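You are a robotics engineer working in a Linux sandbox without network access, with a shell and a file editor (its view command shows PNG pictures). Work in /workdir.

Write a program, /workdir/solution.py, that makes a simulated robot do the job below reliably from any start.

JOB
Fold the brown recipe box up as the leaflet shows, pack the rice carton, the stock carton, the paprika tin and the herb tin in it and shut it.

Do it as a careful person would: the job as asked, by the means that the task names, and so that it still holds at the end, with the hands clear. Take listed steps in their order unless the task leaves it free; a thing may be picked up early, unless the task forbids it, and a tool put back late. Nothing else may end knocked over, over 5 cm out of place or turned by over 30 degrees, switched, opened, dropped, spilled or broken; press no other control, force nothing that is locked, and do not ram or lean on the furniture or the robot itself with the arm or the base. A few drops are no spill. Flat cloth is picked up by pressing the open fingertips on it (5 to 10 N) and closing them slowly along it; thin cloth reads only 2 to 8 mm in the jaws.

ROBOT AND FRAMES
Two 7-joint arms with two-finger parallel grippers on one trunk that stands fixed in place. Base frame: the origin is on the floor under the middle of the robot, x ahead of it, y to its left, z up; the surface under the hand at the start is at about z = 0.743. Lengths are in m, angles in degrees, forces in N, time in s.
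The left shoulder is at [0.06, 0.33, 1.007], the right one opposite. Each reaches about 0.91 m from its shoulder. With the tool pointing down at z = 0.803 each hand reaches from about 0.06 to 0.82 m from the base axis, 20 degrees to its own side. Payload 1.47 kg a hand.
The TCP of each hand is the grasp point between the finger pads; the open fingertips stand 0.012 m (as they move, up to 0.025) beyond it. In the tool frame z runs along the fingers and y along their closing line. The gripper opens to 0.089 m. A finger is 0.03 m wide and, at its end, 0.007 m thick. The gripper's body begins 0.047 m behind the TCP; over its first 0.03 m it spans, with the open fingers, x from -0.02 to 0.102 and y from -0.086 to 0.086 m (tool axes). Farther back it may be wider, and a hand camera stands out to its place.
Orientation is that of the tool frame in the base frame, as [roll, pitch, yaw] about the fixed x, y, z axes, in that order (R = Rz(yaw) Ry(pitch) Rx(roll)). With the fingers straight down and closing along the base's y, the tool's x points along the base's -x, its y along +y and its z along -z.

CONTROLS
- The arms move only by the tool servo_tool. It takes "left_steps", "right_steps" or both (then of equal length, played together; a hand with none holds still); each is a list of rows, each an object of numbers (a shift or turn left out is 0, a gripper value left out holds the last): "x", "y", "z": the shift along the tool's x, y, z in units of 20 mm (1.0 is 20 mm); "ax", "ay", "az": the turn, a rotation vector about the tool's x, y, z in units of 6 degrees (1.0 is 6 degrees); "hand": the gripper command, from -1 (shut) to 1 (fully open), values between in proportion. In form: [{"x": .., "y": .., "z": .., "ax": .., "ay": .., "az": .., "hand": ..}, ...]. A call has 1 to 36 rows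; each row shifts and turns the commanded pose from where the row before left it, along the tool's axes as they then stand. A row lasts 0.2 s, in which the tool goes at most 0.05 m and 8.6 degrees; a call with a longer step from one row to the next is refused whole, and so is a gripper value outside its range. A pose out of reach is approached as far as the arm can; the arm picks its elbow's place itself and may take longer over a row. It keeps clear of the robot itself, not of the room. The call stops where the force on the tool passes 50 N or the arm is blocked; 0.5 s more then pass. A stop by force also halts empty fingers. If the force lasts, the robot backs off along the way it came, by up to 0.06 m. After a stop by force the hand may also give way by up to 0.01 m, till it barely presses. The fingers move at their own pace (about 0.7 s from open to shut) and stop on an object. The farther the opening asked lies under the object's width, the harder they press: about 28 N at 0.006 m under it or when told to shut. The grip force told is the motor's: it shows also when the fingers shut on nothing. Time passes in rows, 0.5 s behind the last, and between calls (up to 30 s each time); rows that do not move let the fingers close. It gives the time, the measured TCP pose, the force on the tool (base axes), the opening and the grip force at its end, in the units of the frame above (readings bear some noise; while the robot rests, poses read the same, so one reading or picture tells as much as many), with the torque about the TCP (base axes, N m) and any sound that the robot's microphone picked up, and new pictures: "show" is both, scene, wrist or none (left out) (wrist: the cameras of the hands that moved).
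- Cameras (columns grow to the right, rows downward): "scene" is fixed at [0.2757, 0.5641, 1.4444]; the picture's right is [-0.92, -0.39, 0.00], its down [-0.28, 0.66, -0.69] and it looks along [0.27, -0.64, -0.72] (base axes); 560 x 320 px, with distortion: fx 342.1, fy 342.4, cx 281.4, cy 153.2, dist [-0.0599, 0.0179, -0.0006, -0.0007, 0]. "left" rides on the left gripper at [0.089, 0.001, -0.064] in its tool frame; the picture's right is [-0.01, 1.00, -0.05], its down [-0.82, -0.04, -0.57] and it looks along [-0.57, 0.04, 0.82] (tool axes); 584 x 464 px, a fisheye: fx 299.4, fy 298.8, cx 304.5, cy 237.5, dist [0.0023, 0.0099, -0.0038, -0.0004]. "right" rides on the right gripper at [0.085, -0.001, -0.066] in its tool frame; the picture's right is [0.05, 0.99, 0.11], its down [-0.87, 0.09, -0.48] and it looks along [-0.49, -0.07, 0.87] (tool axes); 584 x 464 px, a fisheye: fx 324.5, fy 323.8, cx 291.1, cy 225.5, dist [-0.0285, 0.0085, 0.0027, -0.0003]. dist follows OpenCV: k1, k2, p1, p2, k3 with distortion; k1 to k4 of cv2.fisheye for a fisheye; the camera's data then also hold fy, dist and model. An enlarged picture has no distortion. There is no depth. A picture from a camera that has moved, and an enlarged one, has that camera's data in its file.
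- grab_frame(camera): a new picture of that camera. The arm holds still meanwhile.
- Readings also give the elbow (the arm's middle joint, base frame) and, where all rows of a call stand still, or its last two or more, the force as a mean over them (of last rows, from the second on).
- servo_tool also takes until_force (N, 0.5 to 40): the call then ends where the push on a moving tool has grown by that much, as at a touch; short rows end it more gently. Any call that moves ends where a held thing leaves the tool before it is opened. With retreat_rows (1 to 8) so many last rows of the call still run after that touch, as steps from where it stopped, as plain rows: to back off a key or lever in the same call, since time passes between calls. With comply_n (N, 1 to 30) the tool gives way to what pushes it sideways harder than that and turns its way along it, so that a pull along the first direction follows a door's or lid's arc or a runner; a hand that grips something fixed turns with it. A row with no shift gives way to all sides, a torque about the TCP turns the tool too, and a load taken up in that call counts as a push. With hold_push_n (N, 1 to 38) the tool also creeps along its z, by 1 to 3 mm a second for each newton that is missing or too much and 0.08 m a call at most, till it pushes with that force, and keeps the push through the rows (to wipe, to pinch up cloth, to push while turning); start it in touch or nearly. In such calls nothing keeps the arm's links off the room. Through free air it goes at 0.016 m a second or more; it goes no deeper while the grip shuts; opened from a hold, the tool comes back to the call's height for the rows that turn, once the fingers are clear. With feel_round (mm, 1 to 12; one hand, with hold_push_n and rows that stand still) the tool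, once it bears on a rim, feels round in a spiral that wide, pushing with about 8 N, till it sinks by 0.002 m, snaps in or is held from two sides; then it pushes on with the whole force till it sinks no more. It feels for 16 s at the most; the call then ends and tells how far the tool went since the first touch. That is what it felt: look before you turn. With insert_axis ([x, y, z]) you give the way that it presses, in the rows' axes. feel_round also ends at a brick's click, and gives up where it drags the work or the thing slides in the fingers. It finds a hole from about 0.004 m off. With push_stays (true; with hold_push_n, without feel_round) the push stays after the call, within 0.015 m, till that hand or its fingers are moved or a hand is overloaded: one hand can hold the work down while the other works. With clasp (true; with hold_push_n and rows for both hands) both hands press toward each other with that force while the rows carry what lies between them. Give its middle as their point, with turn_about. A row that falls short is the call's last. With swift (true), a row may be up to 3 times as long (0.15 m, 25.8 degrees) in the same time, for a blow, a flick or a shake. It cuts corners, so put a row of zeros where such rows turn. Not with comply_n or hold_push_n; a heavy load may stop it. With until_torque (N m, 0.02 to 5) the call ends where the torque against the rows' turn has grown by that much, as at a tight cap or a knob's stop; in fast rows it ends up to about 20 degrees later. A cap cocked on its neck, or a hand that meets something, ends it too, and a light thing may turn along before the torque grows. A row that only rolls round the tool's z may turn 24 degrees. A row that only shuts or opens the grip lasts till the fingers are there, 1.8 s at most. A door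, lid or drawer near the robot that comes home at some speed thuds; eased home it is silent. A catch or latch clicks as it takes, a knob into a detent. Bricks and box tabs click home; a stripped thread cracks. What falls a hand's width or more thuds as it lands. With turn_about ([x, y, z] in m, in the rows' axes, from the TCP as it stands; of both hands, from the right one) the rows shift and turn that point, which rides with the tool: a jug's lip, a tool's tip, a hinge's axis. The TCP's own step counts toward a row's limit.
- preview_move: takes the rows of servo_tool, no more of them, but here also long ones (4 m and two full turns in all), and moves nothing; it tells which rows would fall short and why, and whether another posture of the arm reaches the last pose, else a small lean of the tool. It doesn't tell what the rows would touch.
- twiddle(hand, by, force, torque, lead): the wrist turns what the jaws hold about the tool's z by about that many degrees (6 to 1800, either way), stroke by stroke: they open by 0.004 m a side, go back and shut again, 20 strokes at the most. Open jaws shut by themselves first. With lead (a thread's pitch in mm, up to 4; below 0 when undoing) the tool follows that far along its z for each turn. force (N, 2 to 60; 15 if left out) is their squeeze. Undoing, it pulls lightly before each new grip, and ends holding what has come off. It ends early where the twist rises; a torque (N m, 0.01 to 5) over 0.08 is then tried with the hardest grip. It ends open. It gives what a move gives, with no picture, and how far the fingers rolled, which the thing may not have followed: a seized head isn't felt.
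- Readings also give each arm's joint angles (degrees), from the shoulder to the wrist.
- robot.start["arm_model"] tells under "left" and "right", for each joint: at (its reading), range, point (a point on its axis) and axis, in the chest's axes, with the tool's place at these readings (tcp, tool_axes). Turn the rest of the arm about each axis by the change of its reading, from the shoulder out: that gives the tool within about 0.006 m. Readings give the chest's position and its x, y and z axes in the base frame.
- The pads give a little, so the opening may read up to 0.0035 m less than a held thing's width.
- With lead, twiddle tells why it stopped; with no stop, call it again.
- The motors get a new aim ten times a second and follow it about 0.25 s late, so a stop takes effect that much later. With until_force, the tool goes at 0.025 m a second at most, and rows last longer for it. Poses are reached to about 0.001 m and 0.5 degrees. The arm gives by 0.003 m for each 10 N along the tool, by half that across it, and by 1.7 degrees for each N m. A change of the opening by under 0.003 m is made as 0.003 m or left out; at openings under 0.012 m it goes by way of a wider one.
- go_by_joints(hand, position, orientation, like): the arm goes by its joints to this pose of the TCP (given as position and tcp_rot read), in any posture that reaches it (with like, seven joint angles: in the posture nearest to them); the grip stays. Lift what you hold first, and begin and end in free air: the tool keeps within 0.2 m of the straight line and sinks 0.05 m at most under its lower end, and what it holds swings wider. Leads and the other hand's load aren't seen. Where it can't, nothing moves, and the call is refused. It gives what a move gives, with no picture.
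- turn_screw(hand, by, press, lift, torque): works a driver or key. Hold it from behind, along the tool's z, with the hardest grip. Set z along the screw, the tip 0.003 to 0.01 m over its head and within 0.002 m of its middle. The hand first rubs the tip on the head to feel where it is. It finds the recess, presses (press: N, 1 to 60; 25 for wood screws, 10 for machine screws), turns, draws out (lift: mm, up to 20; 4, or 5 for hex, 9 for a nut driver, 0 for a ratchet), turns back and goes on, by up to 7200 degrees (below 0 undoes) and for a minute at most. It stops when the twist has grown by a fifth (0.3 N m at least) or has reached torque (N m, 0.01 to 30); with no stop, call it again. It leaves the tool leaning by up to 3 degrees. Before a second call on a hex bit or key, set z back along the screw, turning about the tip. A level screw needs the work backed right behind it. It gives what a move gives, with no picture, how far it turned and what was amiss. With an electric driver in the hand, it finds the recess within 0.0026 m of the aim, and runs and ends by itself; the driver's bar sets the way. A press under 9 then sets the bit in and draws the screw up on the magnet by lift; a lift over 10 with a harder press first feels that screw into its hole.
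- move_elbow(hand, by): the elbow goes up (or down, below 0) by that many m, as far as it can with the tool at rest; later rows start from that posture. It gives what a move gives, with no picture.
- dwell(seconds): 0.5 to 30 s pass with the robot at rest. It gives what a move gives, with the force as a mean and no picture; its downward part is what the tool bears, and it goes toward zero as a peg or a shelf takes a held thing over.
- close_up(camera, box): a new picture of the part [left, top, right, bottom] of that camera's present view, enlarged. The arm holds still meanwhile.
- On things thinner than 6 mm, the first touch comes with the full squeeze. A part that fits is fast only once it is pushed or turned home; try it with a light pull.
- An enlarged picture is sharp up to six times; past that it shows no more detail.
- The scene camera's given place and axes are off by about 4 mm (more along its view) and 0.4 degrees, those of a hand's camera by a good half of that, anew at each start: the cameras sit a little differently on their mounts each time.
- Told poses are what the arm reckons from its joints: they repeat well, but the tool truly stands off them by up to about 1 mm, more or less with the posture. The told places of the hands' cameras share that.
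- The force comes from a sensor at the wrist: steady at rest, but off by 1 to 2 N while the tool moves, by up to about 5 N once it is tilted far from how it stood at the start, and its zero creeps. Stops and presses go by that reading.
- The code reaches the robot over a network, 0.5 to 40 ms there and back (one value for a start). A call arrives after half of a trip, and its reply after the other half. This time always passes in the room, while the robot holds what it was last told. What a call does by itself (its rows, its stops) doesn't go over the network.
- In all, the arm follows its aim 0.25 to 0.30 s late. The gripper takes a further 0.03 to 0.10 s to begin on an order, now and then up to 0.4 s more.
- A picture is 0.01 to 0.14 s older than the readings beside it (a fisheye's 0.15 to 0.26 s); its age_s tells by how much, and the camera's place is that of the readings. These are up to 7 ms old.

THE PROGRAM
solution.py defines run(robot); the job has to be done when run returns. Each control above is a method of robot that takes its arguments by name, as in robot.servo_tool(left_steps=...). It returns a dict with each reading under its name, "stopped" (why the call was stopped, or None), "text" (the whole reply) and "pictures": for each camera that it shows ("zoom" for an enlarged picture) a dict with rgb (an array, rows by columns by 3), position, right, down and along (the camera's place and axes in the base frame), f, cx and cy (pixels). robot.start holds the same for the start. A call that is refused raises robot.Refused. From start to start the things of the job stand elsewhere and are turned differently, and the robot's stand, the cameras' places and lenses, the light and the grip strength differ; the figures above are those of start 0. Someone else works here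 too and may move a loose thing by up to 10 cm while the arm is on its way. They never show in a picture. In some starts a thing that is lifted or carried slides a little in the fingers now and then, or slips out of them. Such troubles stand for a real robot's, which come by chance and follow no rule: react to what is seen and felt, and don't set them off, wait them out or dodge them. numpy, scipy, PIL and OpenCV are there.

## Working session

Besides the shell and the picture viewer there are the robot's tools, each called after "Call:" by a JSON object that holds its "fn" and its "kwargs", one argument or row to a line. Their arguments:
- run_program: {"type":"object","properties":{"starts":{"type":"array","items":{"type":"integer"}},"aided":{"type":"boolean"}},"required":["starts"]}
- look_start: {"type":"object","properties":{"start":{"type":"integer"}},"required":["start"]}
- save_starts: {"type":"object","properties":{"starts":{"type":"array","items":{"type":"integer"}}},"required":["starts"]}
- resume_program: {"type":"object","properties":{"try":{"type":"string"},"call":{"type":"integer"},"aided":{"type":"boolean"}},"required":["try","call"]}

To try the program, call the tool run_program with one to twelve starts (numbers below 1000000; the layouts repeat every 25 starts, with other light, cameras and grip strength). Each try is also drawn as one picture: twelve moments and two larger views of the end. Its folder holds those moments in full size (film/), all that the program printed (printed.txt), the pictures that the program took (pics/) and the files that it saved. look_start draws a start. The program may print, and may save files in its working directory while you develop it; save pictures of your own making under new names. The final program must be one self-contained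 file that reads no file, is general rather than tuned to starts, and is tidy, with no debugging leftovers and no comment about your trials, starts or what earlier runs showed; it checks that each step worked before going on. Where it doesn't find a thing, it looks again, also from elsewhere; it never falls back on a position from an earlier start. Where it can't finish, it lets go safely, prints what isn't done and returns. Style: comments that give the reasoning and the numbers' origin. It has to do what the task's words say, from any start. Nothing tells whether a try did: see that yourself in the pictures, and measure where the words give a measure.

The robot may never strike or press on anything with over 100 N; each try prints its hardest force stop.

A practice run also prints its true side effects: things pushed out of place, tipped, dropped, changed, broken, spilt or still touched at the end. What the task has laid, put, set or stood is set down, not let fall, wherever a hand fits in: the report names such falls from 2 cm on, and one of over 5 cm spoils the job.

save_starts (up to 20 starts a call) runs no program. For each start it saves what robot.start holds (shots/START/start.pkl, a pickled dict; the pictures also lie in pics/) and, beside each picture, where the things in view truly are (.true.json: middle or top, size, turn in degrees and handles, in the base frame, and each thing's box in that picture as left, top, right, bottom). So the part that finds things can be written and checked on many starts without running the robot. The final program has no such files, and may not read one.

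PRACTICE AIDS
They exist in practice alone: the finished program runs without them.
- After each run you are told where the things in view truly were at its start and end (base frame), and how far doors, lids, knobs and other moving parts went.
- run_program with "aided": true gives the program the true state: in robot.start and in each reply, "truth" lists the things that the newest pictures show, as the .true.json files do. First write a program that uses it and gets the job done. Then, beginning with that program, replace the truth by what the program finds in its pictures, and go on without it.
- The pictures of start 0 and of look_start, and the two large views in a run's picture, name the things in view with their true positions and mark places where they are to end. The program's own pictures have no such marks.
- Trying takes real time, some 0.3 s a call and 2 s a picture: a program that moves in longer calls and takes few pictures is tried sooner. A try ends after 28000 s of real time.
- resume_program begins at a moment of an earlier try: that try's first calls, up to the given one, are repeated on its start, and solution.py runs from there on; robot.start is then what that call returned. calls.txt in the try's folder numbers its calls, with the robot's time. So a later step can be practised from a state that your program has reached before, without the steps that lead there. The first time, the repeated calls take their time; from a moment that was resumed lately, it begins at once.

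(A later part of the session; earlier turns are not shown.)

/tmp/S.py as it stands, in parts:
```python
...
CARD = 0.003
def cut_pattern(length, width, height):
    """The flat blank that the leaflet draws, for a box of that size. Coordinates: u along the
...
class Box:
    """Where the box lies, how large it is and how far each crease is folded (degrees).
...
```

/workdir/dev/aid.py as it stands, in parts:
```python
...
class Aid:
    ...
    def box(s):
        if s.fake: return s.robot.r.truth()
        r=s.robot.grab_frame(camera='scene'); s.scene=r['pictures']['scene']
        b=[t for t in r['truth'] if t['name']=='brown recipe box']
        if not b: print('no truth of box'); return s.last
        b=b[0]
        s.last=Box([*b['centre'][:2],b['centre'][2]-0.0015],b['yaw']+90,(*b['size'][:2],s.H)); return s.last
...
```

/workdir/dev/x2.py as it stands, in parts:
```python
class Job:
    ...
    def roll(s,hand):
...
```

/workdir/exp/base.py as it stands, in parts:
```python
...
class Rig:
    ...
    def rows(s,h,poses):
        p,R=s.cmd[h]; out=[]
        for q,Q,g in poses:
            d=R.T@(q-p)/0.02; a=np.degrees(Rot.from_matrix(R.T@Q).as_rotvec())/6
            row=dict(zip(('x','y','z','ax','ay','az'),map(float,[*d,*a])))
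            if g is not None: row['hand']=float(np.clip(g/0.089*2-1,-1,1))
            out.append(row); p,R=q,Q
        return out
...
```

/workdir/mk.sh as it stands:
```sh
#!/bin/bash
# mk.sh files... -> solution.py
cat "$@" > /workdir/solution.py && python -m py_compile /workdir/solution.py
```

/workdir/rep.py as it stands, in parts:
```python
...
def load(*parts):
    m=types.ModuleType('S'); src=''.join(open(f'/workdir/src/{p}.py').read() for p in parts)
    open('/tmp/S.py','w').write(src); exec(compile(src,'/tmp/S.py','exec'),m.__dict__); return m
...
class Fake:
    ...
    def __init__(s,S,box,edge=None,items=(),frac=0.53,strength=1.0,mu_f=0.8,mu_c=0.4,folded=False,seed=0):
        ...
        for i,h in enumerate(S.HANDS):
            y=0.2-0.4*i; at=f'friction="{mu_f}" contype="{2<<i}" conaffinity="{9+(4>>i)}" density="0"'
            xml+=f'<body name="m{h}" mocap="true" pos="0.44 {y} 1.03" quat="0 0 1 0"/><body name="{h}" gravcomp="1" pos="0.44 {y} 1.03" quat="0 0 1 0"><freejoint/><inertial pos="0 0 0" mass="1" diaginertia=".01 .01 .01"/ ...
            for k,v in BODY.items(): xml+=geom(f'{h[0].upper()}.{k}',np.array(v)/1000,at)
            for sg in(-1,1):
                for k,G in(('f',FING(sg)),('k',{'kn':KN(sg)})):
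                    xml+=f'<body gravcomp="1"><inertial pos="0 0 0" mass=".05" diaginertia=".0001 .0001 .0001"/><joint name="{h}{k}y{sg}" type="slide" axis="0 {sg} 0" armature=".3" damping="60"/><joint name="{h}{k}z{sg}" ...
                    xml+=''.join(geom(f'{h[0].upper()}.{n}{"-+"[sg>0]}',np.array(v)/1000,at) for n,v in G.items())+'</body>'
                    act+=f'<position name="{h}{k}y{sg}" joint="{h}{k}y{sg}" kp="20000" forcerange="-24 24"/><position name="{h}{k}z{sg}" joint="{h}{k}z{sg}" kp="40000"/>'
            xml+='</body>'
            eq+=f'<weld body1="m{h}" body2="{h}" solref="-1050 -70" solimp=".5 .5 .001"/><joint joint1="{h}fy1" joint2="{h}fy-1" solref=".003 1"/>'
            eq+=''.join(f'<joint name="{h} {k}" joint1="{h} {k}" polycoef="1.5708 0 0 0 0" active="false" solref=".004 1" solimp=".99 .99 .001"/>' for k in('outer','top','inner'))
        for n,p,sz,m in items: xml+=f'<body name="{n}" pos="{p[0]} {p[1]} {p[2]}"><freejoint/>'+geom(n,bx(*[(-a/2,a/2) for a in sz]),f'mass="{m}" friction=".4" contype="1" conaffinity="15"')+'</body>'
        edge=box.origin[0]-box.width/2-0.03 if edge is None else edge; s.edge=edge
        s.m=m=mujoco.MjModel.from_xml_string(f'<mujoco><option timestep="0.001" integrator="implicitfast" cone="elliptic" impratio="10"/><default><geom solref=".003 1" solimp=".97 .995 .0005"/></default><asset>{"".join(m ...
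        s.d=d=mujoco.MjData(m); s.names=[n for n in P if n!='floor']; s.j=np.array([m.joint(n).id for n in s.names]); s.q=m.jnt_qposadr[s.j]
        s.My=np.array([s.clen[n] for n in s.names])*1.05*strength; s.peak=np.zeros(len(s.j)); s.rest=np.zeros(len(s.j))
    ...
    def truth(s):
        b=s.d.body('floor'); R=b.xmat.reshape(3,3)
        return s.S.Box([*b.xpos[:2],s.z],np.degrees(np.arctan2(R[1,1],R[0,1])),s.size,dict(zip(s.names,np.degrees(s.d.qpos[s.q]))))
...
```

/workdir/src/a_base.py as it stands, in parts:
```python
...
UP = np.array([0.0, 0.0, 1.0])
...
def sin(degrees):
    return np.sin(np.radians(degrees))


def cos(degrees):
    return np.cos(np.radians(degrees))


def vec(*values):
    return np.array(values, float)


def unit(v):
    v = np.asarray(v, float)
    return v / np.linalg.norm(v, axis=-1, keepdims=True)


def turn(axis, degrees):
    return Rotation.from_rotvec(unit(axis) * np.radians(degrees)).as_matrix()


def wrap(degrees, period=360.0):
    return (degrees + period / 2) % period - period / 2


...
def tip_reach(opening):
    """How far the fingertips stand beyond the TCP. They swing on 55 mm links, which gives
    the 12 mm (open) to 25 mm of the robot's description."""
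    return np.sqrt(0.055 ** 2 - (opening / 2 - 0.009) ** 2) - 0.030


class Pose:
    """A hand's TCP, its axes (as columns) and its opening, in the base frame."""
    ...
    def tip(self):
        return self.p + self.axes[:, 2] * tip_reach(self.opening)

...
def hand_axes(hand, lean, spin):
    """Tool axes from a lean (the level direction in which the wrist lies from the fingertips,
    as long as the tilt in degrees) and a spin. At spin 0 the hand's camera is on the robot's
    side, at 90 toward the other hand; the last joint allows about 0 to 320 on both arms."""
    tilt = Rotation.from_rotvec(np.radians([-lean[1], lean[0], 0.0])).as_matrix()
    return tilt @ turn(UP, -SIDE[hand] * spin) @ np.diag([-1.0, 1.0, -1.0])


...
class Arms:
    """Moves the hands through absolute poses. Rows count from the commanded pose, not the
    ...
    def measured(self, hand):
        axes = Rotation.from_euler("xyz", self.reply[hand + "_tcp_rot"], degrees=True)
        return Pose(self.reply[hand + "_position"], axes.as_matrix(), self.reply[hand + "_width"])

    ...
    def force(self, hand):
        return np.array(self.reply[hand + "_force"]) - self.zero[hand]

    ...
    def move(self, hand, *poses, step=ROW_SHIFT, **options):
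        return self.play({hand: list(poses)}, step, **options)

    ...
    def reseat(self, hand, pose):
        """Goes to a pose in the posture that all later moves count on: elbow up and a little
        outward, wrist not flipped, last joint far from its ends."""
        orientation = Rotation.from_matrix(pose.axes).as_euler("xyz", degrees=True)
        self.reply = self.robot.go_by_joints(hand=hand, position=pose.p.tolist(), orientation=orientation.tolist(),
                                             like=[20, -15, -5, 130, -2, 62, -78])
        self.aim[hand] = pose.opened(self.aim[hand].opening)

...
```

View /workdir/v/a.png

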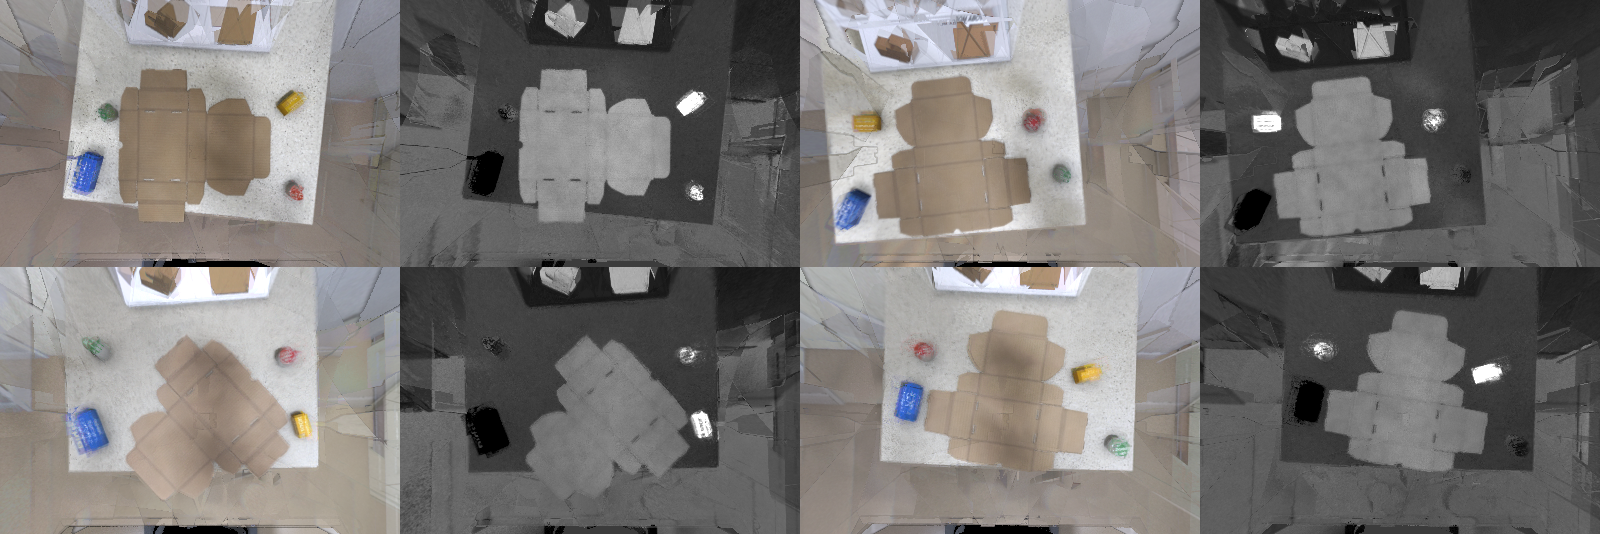

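```bash
cd /workdir && cat > src/c_vision.py <<'E'
# ---------------------------------------------------------------- seeing

# A hand camera's stated place is off by about 2 mm (more along its view) and 0.2 degrees.
MOUNT_SPREAD = vec(0.002, 0.002, 0.003, 0.004, 0.004, 0.004)
# The map of the table: 3 mm cells over all that the hands can reach.
CELL = 0.003
MAP = np.stack(np.meshgrid(np.arange(0.15, 1.0, CELL), np.arange(-0.66, 0.66, CELL), indexing="ij"), -1)


def at_height(xy, z):
    return np.concatenate([xy, np.full((*np.shape(xy)[:-1], 1), z)], -1)


def cells(points):
    """Map cells of base-frame points, as (column, row) for OpenCV."""
    return np.round((np.asarray(points)[..., :2] - MAP[0, 0]) / CELL).astype(np.int32)[..., ::-1]


def footprint(outlines, margin=0.0):
    """The map cells within a margin of these convex outlines."""
    mask = np.zeros(MAP.shape[:2], np.uint8)
    for outline in outlines:
        cv2.fillConvexPoly(mask, cv2.convexHull(np.ascontiguousarray(cells(outline))), 1)
    return ndimage.distance_transform_edt(mask == 0) * CELL <= margin if mask.any() else mask > 0


class Camera:
    """What is learnt of a hand camera: the error of its mount, and the table's colour in it."""

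    def __init__(self):
        self.mount, self.white = np.zeros(6), np.ones(3)


class View:
    """One picture of a hand's fisheye camera."""

    def __init__(self, picture, camera):
        self.camera, self.rgb = camera, picture["rgb"].astype(np.float32)
        self.stated = np.array(picture["position"]), np.column_stack([picture[k] for k in ("right", "down", "along")])
        self.focal, self.centre = vec(picture["f"], picture["fy"]), vec(picture["cx"], picture["cy"])
        self.distortion = np.polynomial.Polynomial([1.0, *picture["dist"]])
        # The fingers and the lens's rim are black, and the gripper's body fills the lowest rows.
        soft = cv2.blur(self.rgb, (3, 3))
        black = (soft.max(2) < 65) & (np.ptp(soft, axis=2) < 12)
        self.valid = ~ndimage.binary_dilation(ndimage.binary_opening(black, iterations=2), iterations=3)
        self.valid[int(0.82 * len(black)):] = False

    def pose(self, mount=None):
        mount = self.camera.mount if mount is None else mount
        position, axes = self.stated
        return position + axes @ mount[:3], axes @ cv2.Rodrigues(mount[3:])[0]

    def project(self, points, mount=None):
        position, axes = self.pose(mount)
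        local = (points - position) @ axes
        radius = np.linalg.norm(local[..., :2], axis=-1, keepdims=True) + 1e-12
        angle = np.minimum(np.arctan2(radius, local[..., 2:]), 1.5)
        return self.centre + self.focal * local[..., :2] / radius * angle * self.distortion(angle ** 2)

    def rays(self, pixels):
        flat = (pixels - self.centre) / self.focal
        radius = angle = np.linalg.norm(flat, axis=-1, keepdims=True) + 1e-12
        for _ in range(5):
            angle = np.minimum(radius / self.distortion(np.minimum(angle, 1.5) ** 2), 1.5)
        return np.concatenate([flat / radius * np.sin(angle), np.cos(angle)], -1) @ self.pose()[1].T

    def sample(self, image, pixels):
        """The image at these pixels; NaN where the picture shows nothing of the room."""
        image = image.astype(np.float32)
        image[~self.valid] = np.nan
        return cv2.remap(image, pixels.astype(np.float32), None, cv2.INTER_LINEAR, borderValue=[np.nan] * 3)

    def from_above(self, image, z):
        return self.sample(image, self.project(at_height(MAP, z)))

    @property
    def colour(self):
        """Log colour against the table's: differences of its channels are free of shade and cast."""
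        return np.log((self.rgb + 4) / (self.camera.white + 4))


def warmth(colour):
    """Red over blue: 0 on the table, 0.2 and more on brown card."""
    return colour[..., 0] - colour[..., 2]


def fuse(layers):
    """The median of several views' maps. What lies off the table's plane differs and drops out."""
    layers = np.sort(layers, axis=0)
    seen = np.isfinite(layers).sum(0, keepdims=True)
    return sum(np.take_along_axis(layers, np.maximum(i, 0), 0)[0] for i in ((seen - 1) // 2, seen // 2)) / 2


def balance(views, z):
    """The table is the brightest large surface before the robot; its colour serves as white."""
    before = (np.abs(MAP[..., 0] - 0.6) < 0.2) & (np.abs(MAP[..., 1]) < 0.38)
    for camera in {view.camera for view in views}:
        bright = []
        for view in (view for view in views if view.camera is camera):
            rgb = view.from_above(view.rgb, z)[before]
            low, high = np.nanpercentile(rgb[:, 1], (72, 92))
            bright.append(np.median(rgb[(rgb[:, 1] >= low) & (rgb[:, 1] <= high)], axis=0))
        camera.white = np.mean(bright, axis=0)


def hits(panels, eye, rays):
    """How far each ray goes before it meets the card; the panels are convex slabs."""
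    first = np.full(len(rays), np.inf)
    for outline, normal in panels.values():
        sides = unit(np.cross(np.roll(outline, -1, 0) - outline, normal))
        planes = np.vstack([sides, normal, -normal])
        face = (outline[0] - eye) @ normal
        room = np.r_[np.sum((outline - eye) * sides, 1), CARD / 2 + face, CARD / 2 - face]
        slope = rays @ planes.T + 1e-12
        enter = np.where(slope < 0, room / slope, 0).max(1)
        leave = np.where(slope > 0, room / slope, np.inf).min(1)
        first = np.where(enter < leave, np.minimum(first, enter), first)
    return first


def card_edges(box):
    """Both ends of every edge of both faces of every panel."""
    return np.concatenate([np.stack([outline, np.roll(outline, -1, 0)], 1) + side * normal
                           for outline, normal in box.panels().values() for side in (-CARD / 2, CARD / 2)])


class Outline:
    """Points on the box's expected silhouette in a view, each paired with the place within
    reach where the picture turns from card to table."""

    def __init__(self, view, box, reach):
        self.view, eye, panels, edges = view, view.pose()[0], box.panels(), card_edges(box)
        counts = np.ceil(np.linalg.norm(edges[:, 1] - edges[:, 0], axis=1) / 0.006).astype(int)
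        edge = np.tile(np.repeat(np.arange(len(edges)), counts), 2)
        share = np.tile(np.concatenate([(np.arange(n) + 0.5) / n for n in counts]), 2)[:, None]
        along = edges[edge, 1] - edges[edge, 0]
        points = edges[edge, 0] + share * along
        pixels = view.project(points)
        normals = unit(view.project(points + 0.01 * along) - pixels + 1e-9)[:, ::-1] * (1, -1)
        normals[len(edge) // 2:] *= -1
        keep = np.isfinite(view.sample(view.rgb[..., 0], pixels[None])[0])
        for gap in (0.15, 2.0, 5.0):
            keep[keep] = np.isinf(hits(panels, eye, view.rays((pixels + gap * normals)[keep])))
        self.expected = np.count_nonzero(keep)
        metres = np.linalg.norm(points - eye, axis=1) / view.focal[0]
        offsets = np.full(len(edge), np.nan)
        if self.expected:
            offsets[keep] = self._search(pixels[keep], normals[keep], reach / metres[keep])
        found = np.isfinite(offsets)
        self.edge, self.share, self.normals, self.metres = edge[found], share[found], normals[found], metres[found]
        self.targets = (pixels + offsets[:, None] * normals)[found]

    def _search(self, pixels, normals, reach):
        """Colour tells the card's edge from a shadow's; the blue channel then places it finely."""
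        steps = np.arange(-reach.max() - 6, reach.max() + 6, 0.5)
        lines = pixels[:, None] + steps[:, None] * normals[:, None]
        card = self.view.sample(np.clip(cv2.blur(warmth(self.view.colour), (2, 2)), 0.02, 0.25), lines)
        drop = np.nan_to_num(ndimage.correlate1d(card, np.r_[[1] * 7, 0, 0, 0, [-1] * 7] / 7, axis=1))
        distance = np.abs(steps) / (reach[:, None] + 1)
        best = np.argmax(drop * (1 - 0.3 * distance) * (distance < 1), axis=1)
        rise = np.nan_to_num(np.gradient(self.view.sample(self.view.rgb[..., 2], lines), axis=1))
        rise = np.maximum(rise, 0) ** 3 * (np.abs(steps - steps[best, None]) <= 2.5) + 1e-9
        return np.where(drop[np.arange(len(best)), best] > 0.07, rise @ steps / rise.sum(1), np.nan)

    def errors(self, edges, mount=None):
        """In metres, across the silhouette."""
        points = edges[self.edge, 0] * (1 - self.share) + edges[self.edge, 1] * self.share
        return np.sum((self.view.project(points, mount) - self.targets) * self.normals, 1) * self.metres


def fit_box(views, box, folds=(), reaches=(0.025, 0.012, 0.005, 0.003), survey=False):
    """Moves the box, and turns the named folds, until its silhouette lies on the pictures'.
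    A survey also fits the box's size, the table's height and the cameras' mounts.
    Gives the box and the share of its silhouette that agrees within 2 mm."""
    cameras = list({view.camera: None for view in views}) * survey
    start = np.r_[box.origin[:2], box.heading, [box.folds.get(name, 0.0) for name in folds]]
    spread = np.r_[0.01, 0.01, 5.0, [5.0] * len(folds)]
    if survey:
        start = np.concatenate([start, [box.origin[2], *box.size], *(camera.mount for camera in cameras)])
        spread = np.concatenate([spread, [0.01] * 4, *[MOUNT_SPREAD / 4] * len(cameras)])

    def unpack(values):
        (x, y, heading), angles, rest = np.split(values, (3, 3 + len(folds)))
        z, *size = rest[:4] if survey else (box.origin[2], *box.size)
        mounts = dict(zip(cameras, rest[4:].reshape(-1, 6)))
        return Box((x, y, z), heading, size, {**box.folds, **dict(zip(folds, angles))}), mounts

    def errors(change):
        trial, mounts = unpack(start + change * spread)
        edges = card_edges(trial)
        return np.concatenate([outline.errors(edges, mounts.get(outline.view.camera)) for outline in outlines])

    change, fitted = np.zeros(len(start)), box
    for reach in reaches:
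        outlines = [Outline(view, fitted, reach) for view in views]
        change = optimize.least_squares(lambda c: np.r_[errors(c) / (reach / 3), c], change,
                                        loss="cauchy", max_nfev=15, ftol=1e-4).x
        fitted, mounts = unpack(start + change * spread)
        for camera, mount in mounts.items():
            camera.mount = mount
    return fitted, np.count_nonzero(np.abs(errors(change)) < 0.002) / max(40, sum(o.expected for o in outlines))


def search_box(views, box, headings):
    """The place and heading at which the panels that lie flat best cover the card in the map."""
    card = np.nan_to_num(np.clip(fuse([view.from_above(warmth(view.colour), box.origin[2]) for view in views])
                                 / 0.1 - 1, -1, 1))
    middle, best = MAP[len(MAP) // 2, MAP.shape[1] // 2], (-np.inf, None)
    for heading in headings:
        panels = Box((*middle, 0), heading, box.size, box.folds).panels().values()
        outlines = [outline for outline, _ in panels if outline[:, 2].max() < 1.2 * box.height]
        inside = footprint(outlines)
        around = footprint(outlines, 0.04) & ~inside
        score = cv2.filter2D(card, -1, inside / inside.sum() - around / around.sum(), borderType=cv2.BORDER_CONSTANT)
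        if score.max() > best[0]:
            place = MAP[np.unravel_index(score.argmax(), score.shape)]
            best = score.max(), Box((*place, box.origin[2]), heading, box.size, box.folds)
    return best[1]


E
cat > vt.py <<'E'
import rep,cam,glob,numpy as np,cv2,tr,time
S=rep.load('a_base','b_box','c_vision'); np.set_printoptions(precision=1,suppress=True,linewidth=200)
def views(files,C=None):
    C=C or {h:S.Camera() for h in S.HANDS}
    return [S.View(cam.load(f),C['left' if 'left' in f.split('/')[-1] else 'right']) for f in files],C
def tbox(i):
    T=tr.truth(i); b=T['brown recipe box']; B=S.Box([*b['centre'][:2],b['centre'][2]-.0015],b['yaw']+90,(*b['size'][:2],.062))
    names={k:k.replace('brown recipe box ','').replace('wall top','top').replace(' wall','') for k in T}
    names={k:v for k,v in names.items() if v in B.panels() and 'ear' not in v}; names['brown recipe box']='floor'
    mk=lambda x:S.Box([x[0],x[1],B.origin[2]],x[2],(*B.size[:2],x[3]))
    f=lambda x:np.concatenate([mk(x).panels()[v][0].mean(0)[:2]-T[k]['centre'][:2] for k,v in names.items()])
    return mk(S.optimize.least_squares(f,[*B.origin[:2],B.heading,.062],x_scale=[1,1,500,1]).x)
def draw(v,B,scale=1):
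    im=cv2.resize(v.rgb.astype(np.uint8),None,fx=scale,fy=scale,interpolation=cv2.INTER_CUBIC); o=S.Outline(v,B,0.004); e=o.errors(S.card_edges(B))
    for t,x in zip(o.targets,e): cv2.circle(im,tuple(((t+.5)*scale).astype(int)),1,(0,255,0) if abs(x)<.001 else (255,0,0) if x>0 else (0,0,255),-1)
    return im
def save(ims,cols,f='v/a.png'):
    ims=list(ims)+[ims[0]*0]*(-len(ims)%cols); cv2.imwrite(f,np.vstack([np.hstack(ims[i:i+cols]) for i in range(0,len(ims),cols)])[...,::-1])
E
python - <<'E'
from vt import *
ims=[]
for s in (12,16,21,19):
    t=time.time(); V,C=views(sorted(glob.glob(f'runs/044_start{s}/pics/*t.png'))[2:]); S.balance(V,.743)
    B=S.search_box(V,S.Box((0,0,.743),0,(.21,.136,.062)),np.arange(-180,180,5)); t1=time.time()-t
    B,q=S.fit_box(V,B,survey=True); T=tbox(s)
    print(s,'%.2f'%q,(B.origin-T.origin)*1000,'%.2f'%S.wrap(B.heading-T.heading),(np.array(B.size)-T.size)*1000,T.size,[c.mount*1000 for c in C.values()],'%.1f %.1f'%(t1,time.time()-t))
    U,W=np.meshgrid(np.arange(-.26,.26,.0007),np.arange(.35,-.15,-.0007)); P=B.origin+np.stack([U,W,U*0+.003],-1)@B.axes.T
    im=np.nan_to_num(np.clip(np.exp(S.fuse([v.sample(v.colour,v.project(P)) for v in V]))*220,0,255)).astype(np.uint8)
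    for _,_,_,o in S.cut_pattern(*B.size).values():
        for u,w in o: cv2.circle(im,(round((u+.26)/.0007),round((.35-w)/.0007)),1,(0,0,255),-1)
    ims.append(im[:,330:])
save(ims,4)
E
```

```text
12 0.91 [-0.1  1.1 -1.7] 0.03 [ 0.8  0.5 -0.9] (0.217, 0.146, np.float64(0.05753360475400278)) [array([ 0.1,  1.3,  0. ,  1.6, -0.4, -1.5]), array([ 0.2, -0.5, -2.6, -0.6, -1.3,  4.3])] 2.3 3.9
16 0.93 [ 0.2  0.2 -1.1] 0.03 [ 0.8  0.6 -0.3] (0.209, 0.146, np.float64(0.05996284815607181)) [array([-0. ,  2.3, -0.1, -0.7, -0.5,  3.9]), array([ 0.6,  0.2,  1.1, -3.5, -0.1,  1.6])] 1.9 3.3
21 0.78 [ 0.2 -0.  -2. ] -0.08 [ 1.2  0.5 -0.1] (0.21, 0.144, np.float64(0.05915806338471202)) [array([ 2.6, -1.5, -1.6, -0.4, -1.7,  8. ]), array([ 1. ,  4.7,  0.2,  0.4, -2. ,  2.7])] 1.9 3.4
19 0.94 [ 0.3 -0.6 -2.8] -0.06 [ 2.   0.3 -0.1] (0.196, 0.134, np.float64(0.06733026916286733)) [array([2.7, 1.4, 0.3, 2. , 3.3, 0.2]), array([ 1.6,  0.2,  4.4,  2.3, -2.5,  2.3])] 1.8 3.4
```

View /workdir/v/a.png

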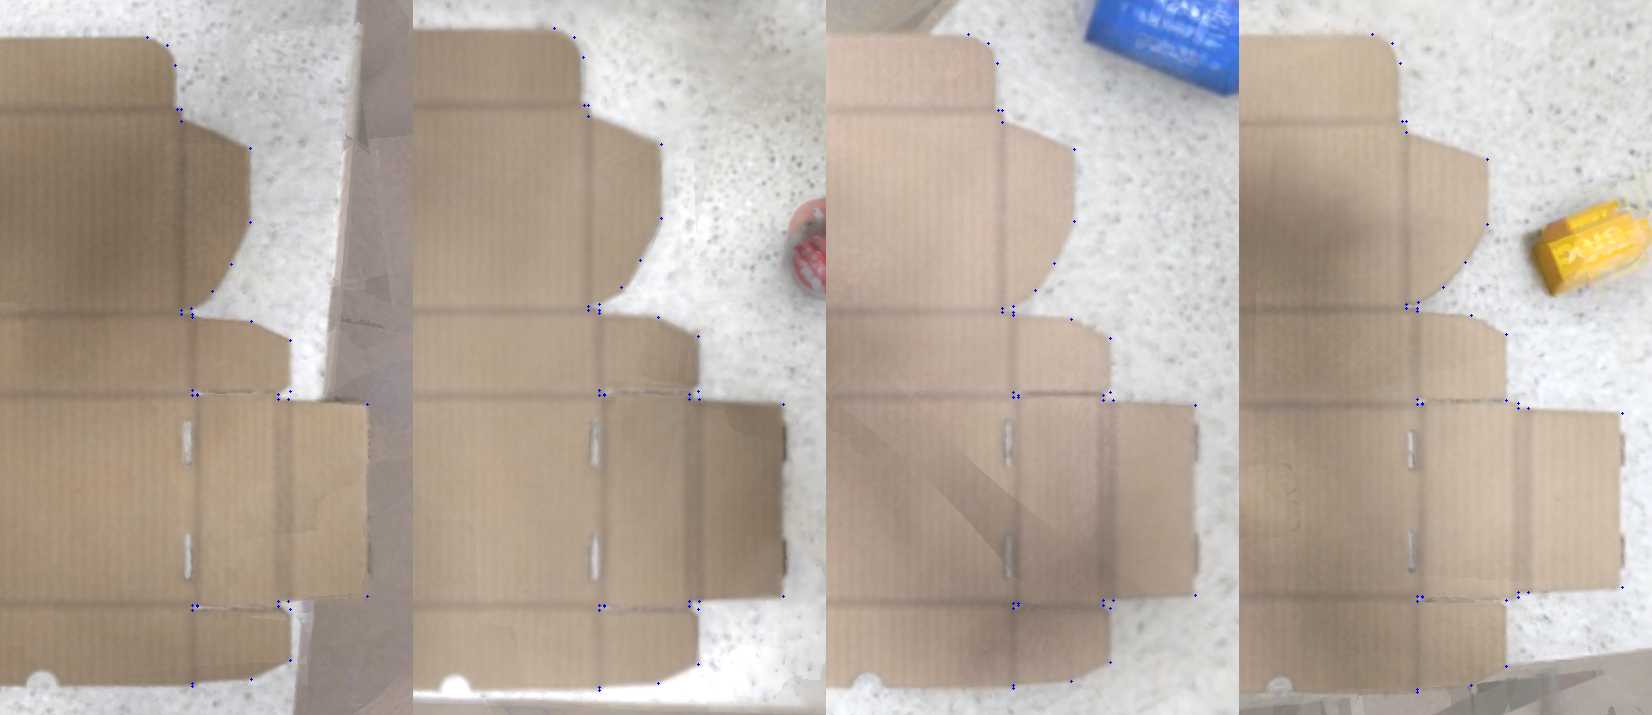

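```bash
cd /workdir && cat >> src/c_vision.py <<'E'
class Table:
    """The table's front and side edges, and the map cells on it that are bare."""

    def __init__(self, views, z, covered):
        """covered: the cells under the box and the goods, which count as bare."""
        colour = fuse([view.from_above(view.colour, z) for view in views])
        smooth = np.where(covered, np.nan, cv2.GaussianBlur(colour[..., 2], (3, 3), 0))
        slope = np.nan_to_num(np.stack(np.gradient(smooth), -1))
        sharp = np.linalg.norm(slope, axis=2) > 0.015

        def edge(inward, near, far):
            """The straight line along which the map most often turns brighter toward the table."""
            way = vec(cos(inward), sin(inward))
            votes, places = np.histogram(MAP[sharp] @ way, np.arange(near, far, 0.001),
                                         weights=np.clip(slope[sharp] @ way, -0.08, 0.08))
            votes = ndimage.gaussian_filter1d(votes, 2)
            return votes.max(), places[votes.argmax()] + 0.0005

        def edges(heading):
            return edge(heading, 0.21, 0.52), edge(heading + 90, -0.65, -0.15), edge(heading - 90, -0.65, -0.15)

        self.heading = max(np.arange(-20, 20, 0.2), key=lambda a: sum(votes for votes, _ in edges(a)))
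        self.front, self.right, self.left = (place for _, place in edges(self.heading))
        self.left *= -1
        self.ahead, self.leftward = turn(UP, self.heading).T[:2]
        tint = cv2.blur(np.nan_to_num(np.diff(colour, axis=2), nan=1.0), (3, 3))
        foreign = (np.abs(tint.sum(2)) > 0.06) | (np.abs(tint).max(2) > 0.06)
        self.bare = (self.depth(MAP) > 0) & ~ndimage.binary_opening(foreign & ~covered, iterations=2)

    def depth(self, points):
        """How far points lie inside the nearest edge."""
        ahead, left = points[..., :2] @ self.ahead[:2], points[..., :2] @ self.leftward[:2]
        return np.minimum(ahead - self.front, np.minimum(self.left - left, left - self.right))


# The goods are told by their print: tests on log(red / green) and log(blue / green).
PRINTS = {
    "rice carton": lambda red, blue: (blue > 0.25) & (red < -0.1),
    "stock carton": lambda red, blue: (blue < -0.45) & (red > -0.1) & (red < -0.5 * blue),
    "paprika tin": lambda red, blue: (red > 0.35) & (np.abs(blue) < 0.3 * red),
    "herb tin": lambda red, blue: (red < -0.2) & (blue < 0.0),
}


class Item:
    """A carton (a block) or a tin (a drum). Its size is (length, width, height); at heading 0
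    the length lies along x."""

    def __init__(self, name, foot, heading, size):
        self.name, self.foot, self.heading, self.size = name, np.array(foot, float), heading, np.array(size, float)
        self.round = name.endswith("tin")

    def moved(self, foot, heading):
        return Item(self.name, foot, heading, self.size)

    def outline(self, share_of_height=0.0):
        angles = np.arange(0, 360, 10)
        shape = np.c_[cos(angles), sin(angles)] if self.round else vec((1, 1), (-1, 1), (-1, -1), (1, -1))
        return self.foot + at_height(shape / 2, share_of_height) * self.size @ turn(UP, self.heading).T

    def printed(self):
        """Points that span the coloured part: all of a carton, the label inside a tin's rim."""
        top = self.outline(1.0)
        return top - 0.06 * (top - top.mean(0)) if self.round else np.vstack([top, self.outline()])


def print_mask(view, name):
    red, green, blue = np.moveaxis(view.colour, 2, 0)
    return ndimage.binary_opening(PRINTS[name](red - green, blue - green), np.ones((2, 2))) & view.valid


def fit_item(views, item, size_spread):
    """Fits an item to the patch of its colour: in every view and every direction, the patch
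    reaches as far as the item's farthest corner. None if it is not seen there."""
    angles = np.arange(0, 360, 15)
    ways, patches = np.array([cos(angles), sin(angles)]), []
    for view in views:
        labels, _ = ndimage.label(ndimage.binary_closing(print_mask(view, item.name), iterations=3))
        pixels = np.argwhere(labels)[:, ::-1]
        eye = view.pose()[0]
        toward = item.foot + UP * item.size[2] - eye
        near = pixels[np.linalg.norm(np.cross(view.rays(pixels), toward), axis=1) < 0.035]
        if len(near) < 60:
            continue
        pixels = np.argwhere(labels == np.bincount(labels[near[:, 1], near[:, 0]]).argmax())[:, ::-1]
        across = np.linalg.svd(toward[None])[2][1:]

        def flatten(rays, toward=toward, across=across):
            return rays @ across.T @ ways * (toward @ toward / (rays @ toward))[:, None]

        spans = flatten(view.rays(pixels))
        column, row = pixels[spans.argmax(0)].T
        open_to_view = ndimage.binary_erosion(view.valid, iterations=5)[row, column]
        half_pixel = 0.5 * np.linalg.norm(toward) / view.focal[0]
        patches.append((eye, flatten, spans.max(0) + half_pixel, open_to_view))
    if sum(patch[3].sum() for patch in patches) < 16:
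        return None
    start, spread = np.r_[item.foot[:2], item.heading, item.size], np.r_[0.05, 0.05, 200, [size_spread] * 3]

    def build(values):
        x, y, heading, length, width, height = values
        return Item(item.name, (x, y, item.foot[2]), heading, (length, length if item.round else width, height))

    def errors(values):
        points = build(values).printed()
        return np.concatenate([(flatten(points - eye).max(0) - spans)[use] for eye, flatten, spans, use in patches])

    best = min((optimize.least_squares(lambda v: np.r_[errors(v) / 0.0015, (v - start) / spread],
                                       start + (0, 0, turned, 0, 0, 0), x_scale=spread, loss="soft_l1")
                for turned in ((0,) if item.round else (0, 60, -60))), key=lambda result: result.cost)
    found = build(best.x)
    if found.size[1] > found.size[0]:
        found = Item(item.name, found.foot, found.heading + 90, found.size[[1, 0, 2]])
    return found if np.median(np.abs(errors(best.x))) < 0.002 and found.size.min() > 0.015 else None


def search_item(views, name, z):
    """Looks for an item all over the map. Its top shows at one place in every view."""
    layers = np.array([view.from_above(print_mask(view, name), z + 0.028) for view in views])
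    votes = ndimage.gaussian_filter(np.nansum(layers, 0) / (np.isfinite(layers).sum(0) + 1), 0.012 / CELL)
    if votes.max() < 0.1:
        return None
    place = MAP[np.unravel_index(votes.argmax(), votes.shape)]
    return fit_item(views, Item(name, (*place, z), 0.0, (0.07, 0.045, 0.03)), 0.03)


E
python - <<'E'
from vt import *
ims=[]
for s in [(s,1) for s in (12,16,21,19)]+[(s,0) for s in range(25)]:
    s,full=s
    t=time.time(); V,C=views(sorted(glob.glob(f'runs/044_start{s}/pics/*t.png'))[2:] if full else glob.glob(f'shots/{s}/pics/*t.png')); S.balance(V,.743)
    B=S.search_box(V,S.Box((0,0,.743),0,(.21,.136,.062)),np.arange(-180,180,5))
    B,q=S.fit_box(V,B,survey=True); T=tbox(s); z=B.origin[2]; TT=tr.truth(s)
    I={n:S.search_item(V,n,z) for n in S.PRINTS}
    tb=S.Table(V,z,S.footprint([o for o,_ in B.panels().values()],.008)|S.footprint([i.outline() for i in I.values() if i],.025))
    e=lambda n,i:'-' if i is None else '?' if n not in TT else '%d,%d/%d,%d,%d'%tuple(np.round(np.r_[i.foot[:2]-TT[n]['centre'][:2],i.size-np.array(TT[n]['size'])[[1,0,2]]]*1000))
    print(s,'%.2f'%q,((B.origin-T.origin)*1000).round(),((np.array(B.size)-T.size)*1000).round(),'H%.0f'%(T.height*1000),'T %.1f %.3f %.2f %.2f'%(tb.heading,tb.front,tb.left,tb.left-tb.right),*[e(n,i) for n,i in I.items()])
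    im=np.nan_to_num(np.clip(np.exp(S.fuse([v.from_above(v.colour,z) for v in V]))*200,0,255)); im[~tb.bare]*=[.6,.6,1]; ims.append(cv2.resize(im.astype(np.uint8)[::-1,::-1],None,fx=.55,fy=.55,interpolation=cv2.INTER_AREA))
save(ims,6)
E
```

```text
12 0.91 [-0.  1. -2.] [ 1.  1. -1.] H58 T -6.2 0.357 0.46 0.76 0,1/-2,-3,1 0,1/-3,-3,0 -1,1/-1,-1,1 -1,0/0,0,1
16 0.93 [ 0.  0. -1.] [ 1.  1. -0.] H60 T 4.4 0.304 0.47 0.76 0,2/-5,-4,0 2,1/-6,-5,1 0,0/-1,-1,1 0,0/-2,-2,1
21 0.78 [ 0. -0. -2.] [ 1.  1. -0.] H59 T 0.8 0.391 0.40 0.76 2,0/-1,-3,0 0,-2/-5,-10,2 -1,-1/-1,-1,1 -
19 0.94 [ 0. -1. -3.] [ 2.  0. -0.] H67 T -2.0 0.403 0.37 0.76 1,0/-2,-2,1 1,-1/-3,-3,0 1,0/0,0,1 0,-1/-1,-1,2
0 0.92 [-1.  0. -2.] [ 2.  1. -0.] H63 T -4.2 0.323 0.35 0.76 1,4/1,-1,-6 2,2/-5,-5,0 1,-4/1,1,-4 0,-1/0,0,1
1 0.89 [-1. -1.  3.] [ 1. -0. -0.] H64 T -3.8 0.329 0.45 0.75 2,-3/-1,-1,-2 -1,1/-1,-1,-3 0,-1/1,1,0 -2,0/0,0,0
2 0.96 [-5. -1.  3.] [-0. -1. -1.] H64 T -4.6 0.334 0.31 0.75 -1,-1/-1,-4,-3 -5,1/-4,-3,2 - -
3 0.92 [ 0. -1. -4.] [5. 3. 1.] H67 T 4.4 0.312 0.36 0.91 -1,3/1,-3,2 7,-5/0,-14,1 2,-7/1,1,-2 -
4 0.96 [-2.  1. -1.] [2. 1. 0.] H58 T 6.6 0.348 0.47 0.76 -4,2/-4,-2,9 -3,0/-2,-4,1 - -
5 0.95 [-3.  1.  3.] [ 0. -1. -1.] H67 T 5.8 0.321 0.40 0.75 -1,-1/-1,-1,-2 -1,3/-4,-2,-2 -3,-3/1,1,-1 -5,3/-1,-1,0
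6 0.86 [-0. -1. -6.] [2. 2. 0.] H59 T -3.6 0.400 0.38 0.76 3,2/-1,-3,-1 1,3/-2,-2,1 2,-3/1,1,-2 -
7 0.92 [-3.  0. -3.] [ 2.  1. -0.] H61 T 5.0 0.351 0.41 0.76 -3,1/-1,-1,-2 -3,-1/-4,-4,-1 - -
8 0.92 [ 0. -1.  2.] [ 0. -0. -0.] H57 T -3.6 0.413 0.43 0.75 1,-1/-1,-4,-1 2,0/1,-3,-5 -1,0/0,0,1 -
9 0.84 [1. 1. 0.] [2. 1. 0.] H65 T -6.4 0.425 0.33 0.76 2,2/-2,-2,2 2,-1/-3,-2,-2 2,0/0,0,-1 2,1/0,0,0
10 0.83 [-0. -1. -5.] [4. 2. 1.] H66 T -0.4 0.394 0.46 0.77 1,5/-1,-2,-2 0,-6/-5,-4,4 3,4/-3,-3,-1 2,-4/1,1,0
11 0.85 [-4.  0.  4.] [2. 1. 1.] H67 T -1.2 0.391 0.40 0.76 -3,4/-1,-3,0 -1,-4/-1,-3,-4 - -
12 0.88 [ 1.  2. -4.] [ 2.  1. -1.] H58 T -5.4 0.360 0.45 0.76 -1,2/-1,-5,2 4,1/-2,-4,-2 3,0/0,0,0 -
13 0.94 [-1. -1. -4.] [ 2.  1. -0.] H62 T 4.0 0.345 0.43 0.76 -1,-3/-2,-4,1 1,1/-1,-7,1 - -
14 0.78 [ 0. -2. -4.] [ 2. -0. -1.] H64 T -4.2 0.386 0.41 0.94 1,0/-2,0,-3 2,-3/-5,-5,0 - -
15 0.90 [-4. -2. -0.] [ 1.  0. -0.] H64 T 4.6 0.355 0.31 0.75 -1,1/2,-1,-6 -4,-2/-2,-3,-3 - -
16 0.92 [-2. -0. -1.] [ 1.  1. -0.] H60 T 4.4 0.301 0.48 0.76 -2,2/1,-3,-6 1,2/-2,-3,-5 -2,0/-1,-1,0 -1,-1/-1,-1,0
17 0.95 [-5.  1.  2.] [ 0. -1. -1.] H64 T -3.2 0.349 0.42 0.75 -6,0/-3,-5,0 -5,1/-5,-3,-1 -3,3/0,0,-1 -5,4/0,0,0
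18 0.94 [-4. -3.  4.] [-2. -1. -1.] H59 T 6.4 0.388 0.37 0.74 0,-1/-1,-5,-5 -1,-5/-3,-3,-4 - -7,1/-3,-3,1
19 0.88 [-2. -2. -2.] [ 2. -0. -1.] H67 T -2.0 0.400 0.37 0.75 -1,-2/-3,-2,0 -2,-3/-4,-4,0 -2,-2/0,0,0 -1,-2/0,0,0
20 0.92 [ 0. -0. -3.] [ 2.  1. -0.] H64 T -1.4 0.377 0.44 0.76 4,3/1,-1,-4 -1,-2/-2,-2,1 - -
21 0.69 [ 2. -1. -1.] [ 1.  1. -0.] H59 T 1.2 0.392 0.39 0.76 2,-1/-2,-3,-1 3,-5/-2,-5,-4 1,-2/-1,-1,1 2,-1/-1,-1,0
22 0.95 [ 1. -1. -4.] [ 1.  1. -0.] H59 T 1.6 0.308 0.43 0.76 2,-2/-2,-1,0 1,0/-3,-3,6 2,0/0,0,0 2,-2/0,0,-2
23 0.85 [ 2. -0. -0.] [ 3.  1. -0.] H66 T -1.8 0.323 0.43 0.76 3,2/-1,-3,1 5,-5/-1,-6,-3 - 5,-7/0,0,-2
24 0.92 [-6. -2.  5.] [-0. -1. -1.] H64 T 3.6 0.388 0.36 0.75 -4,-3/-2,-3,0 -6,-1/-3,-4,-1 -6,-4/0,0,1 -8,-1/-1,-1,-1
```

View /workdir/v/a.png

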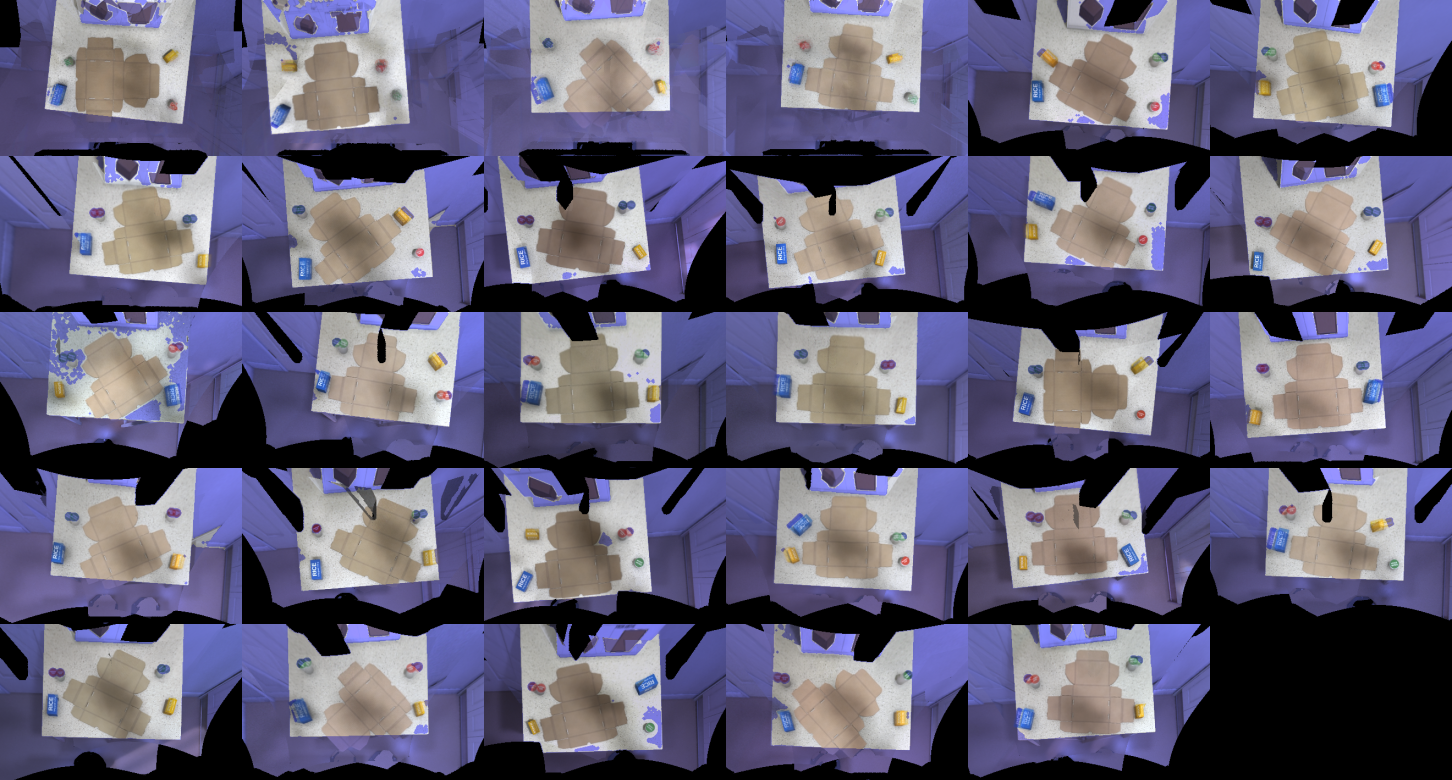

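```bash
cd /workdir && cat > dev/s2.py <<'E'
def run(robot):
    A=Arms(robot); h='right'
    V=lambda x,z:Pose(vec(x,-0.27,z+tip_reach(0)),hand_axes(h,(0,0),90),0.0)
    A.reseat(h,V(0.4,0.95)); A.move(h,V(0.415,0.76)); A.move(h,V(0.415,0.72),step=0.001,until_force=2); z=A.measured(h).tip[2]; print('z',z)
    A.move(h,V(0.415,0.76),V(0.36,0.76)); x=0.385
    for d in (3,6,10,15,20,30,40,45,50,55,60,66):
        A.move(h,V(x-0.022,A.aim[h].tip[2]),V(x-0.022,z-d/1000)); A.move(h,V(0.4,z-d/1000),step=0.001,until_force=2); x=A.measured(h).tip[0]; print(d,'%.1f'%(x*1000),np.round(A.force(h),1))
    A.move(h,V(x-0.02,z-d/1000),V(x-0.02,0.9))
E
./mk.sh src/a_base.py dev/s2.py; python - <<'E'
from vt import *
V,C=views(sorted(glob.glob(f'runs/044_start16/pics/*t.png'))[2:])
X,Y=np.meshgrid(np.arange(.35,-.1,-.002),np.arange(.5,-.5,-.002),indexing='ij'); ims=[]
for z in (.70,.72,.74):
    P=np.stack([X,Y,X*0+z],-1); im=np.mean([cv2.remap(v.rgb,v.project(P).astype(np.float32),None,1) for v in (V[2],V[3],V[6],V[7])],0).astype(np.uint8)
    for x in (.1,.2): im[round((.35-x)/.002),::4]=(255,0,0)
    ims.append(im)
save(ims,3)
E
```

```text
(no output)
```

Call:
{"fn": "run_program", "kwargs": {
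  "starts": [21],
  "aided": true
}}

```text
start 21: the program ran to its end; ended at 81 s after 29 calls; force stops 0; side effects: none; picture: runs/045_start21/film.png
truly, at the start (base frame, m): brown recipe box middle [0.581, -0.066, 0.742], turned 43.0 degrees; rice carton middle [0.513, 0.318, 0.756], turned -69.0 degrees; brown recipe box inside top [0.578, -0.062, 0.744], turned 43.0 degrees; stock carton middle [0.528, -0.298, 0.754], turned -74.0 degrees; paprika tin middle [0.724, -0.253, 0.756], turned -69.0 degrees; herb tin middle [0.746, 0.292, 0.756], turned -127.0 degrees; brown recipe box tuck flap middle [0.378, 0.153, 0.742], turned to 0.0 degrees (shut 90.0, open 0.0); brown recipe box lid middle [0.444, 0.082, 0.742], turned to 0.0 degrees (shut 90.0, open 0.0); brown recipe box right lid wing middle [0.527, 0.162, 0.742], turned to 0.0 degrees (shut 90.0, open 0.0); brown recipe box back wall middle [0.512, 0.009, 0.742], turned to -0.0 degrees (shut 90.0, open 0.0); brown recipe box left lid wing middle [0.358, 0.004, 0.742], turned to 0.0 degrees (shut 90.0, open 0.0); brown recipe box left wall top middle [0.458, -0.18, 0.742], turned to 0.0 degrees (shut 90.0, open 0.0); brown recipe box left inner wall middle [0.435, -0.202, 0.742], turned to 0.0 degrees (shut 90.0, open 0.0); brown recipe box left outer wall middle [0.482, -0.158, 0.742], turned to 0.0 degrees (shut 90.0, open 0.0); brown recipe box right back ear middle [0.611, 0.099, 0.742], turned to 0.0 degrees (shut 90.0, open 0.0); brown recipe box left back ear middle [0.415, -0.084, 0.742], turned to 0.0 degrees (shut 90.0, open 0.0)
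truly, at the end (base frame, m): brown recipe box middle [0.581, -0.066, 0.742], turned 43.0 degrees; rice carton middle [0.513, 0.318, 0.756], turned -69.0 degrees; brown recipe box inside top [0.578, -0.062, 0.744], turned 43.0 degrees; stock carton middle [0.528, -0.298, 0.754], turned -74.0 degrees; paprika tin middle [0.724, -0.253, 0.756], turned -69.0 degrees; herb tin middle [0.746, 0.292, 0.756], turned -127.0 degrees; brown recipe box left inner wall middle [0.435, -0.202, 0.742], turned to 0.0 degrees (shut 90.0, open 0.0); brown recipe box left wall top middle [0.458, -0.18, 0.742], turned to 0.0 degrees (shut 90.0, open 0.0); brown recipe box tuck flap middle [0.378, 0.153, 0.742], turned to 0.0 degrees (shut 90.0, open 0.0); brown recipe box lid middle [0.444, 0.082, 0.742], turned to 0.0 degrees (shut 90.0, open 0.0); brown recipe box left outer wall middle [0.482, -0.158, 0.742], turned to 0.0 degrees (shut 90.0, open 0.0); brown recipe box right lid wing middle [0.527, 0.162, 0.742], turned to 0.0 degrees (shut 90.0, open 0.0); brown recipe box left back ear middle [0.415, -0.084, 0.742], turned to 0.0 degrees (shut 90.0, open 0.0); brown recipe box left front ear middle [0.552, -0.231, 0.742], turned to -0.0 degrees (shut 90.0, open 0.0); brown recipe box back wall middle [0.512, 0.009, 0.742], turned to -0.0 degrees (shut 90.0, open 0.0); brown recipe box left lid wing middle [0.358, 0.004, 0.742], turned to 0.0 degrees (shut 90.0, open 0.0)
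truly, parts that move: brown recipe box tuck flap turns from 90 (shut) to 0 (open) degrees: 0 at the start, 0 to 0 on the way, 0 at the end; brown recipe box lid turns from 90 (shut) to 0 (open) degrees: 0 at the start, 0 to 0 on the way, 0 at the end; brown recipe box right lid wing turns from 90 (shut) to 0 (open) degrees: 0 at the start, 0 to 0 on the way, 0 at the end; brown recipe box back wall turns from 90 (shut) to 0 (open) degrees: -0 at the start, -0 to -0 on the way, -0 at the end; brown recipe box left lid wing turns from 90 (shut) to 0 (open) degrees: 0 at the start, 0 to 0 on the way, 0 at the end; brown recipe box left wall top turns from 90 (shut) to 0 (open) degrees: 0 at the start, 0 to 0 on the way, 0 at the end; brown recipe box left inner wall turns from 90 (shut) to 0 (open) degrees: 0 at the start, 0 to 0 on the way, 0 at the end; brown recipe box left outer wall turns from 90 (shut) to 0 (open) degrees: 0 at the start, 0 to 0 on the way, 0 at the end
z 0.7402414340309657
3 389.5 [-0.6  0.3 -0.2]
6 389.3 [-0.7  0.2  0.4]
10 383.2 [-0.6 -0.1 -0.3]
15 382.9 [-0.2  0.3 -0.1]
20 383.0 [-0.4  0.1 -0.1]
30 383.0 [-0.6 -0.1 -0.3]
40 382.9 [-0.1  0.  -0.1]
45 378.9 [-0.5  0.   0.7]
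50 373.0 [0.  0.1 0.1]
55 368.6 [-0.1  0.  -0.1]
60 350.1 [-0.3  0.1  0.3]
66 344.3 [-0.3  0.   0.3]
```

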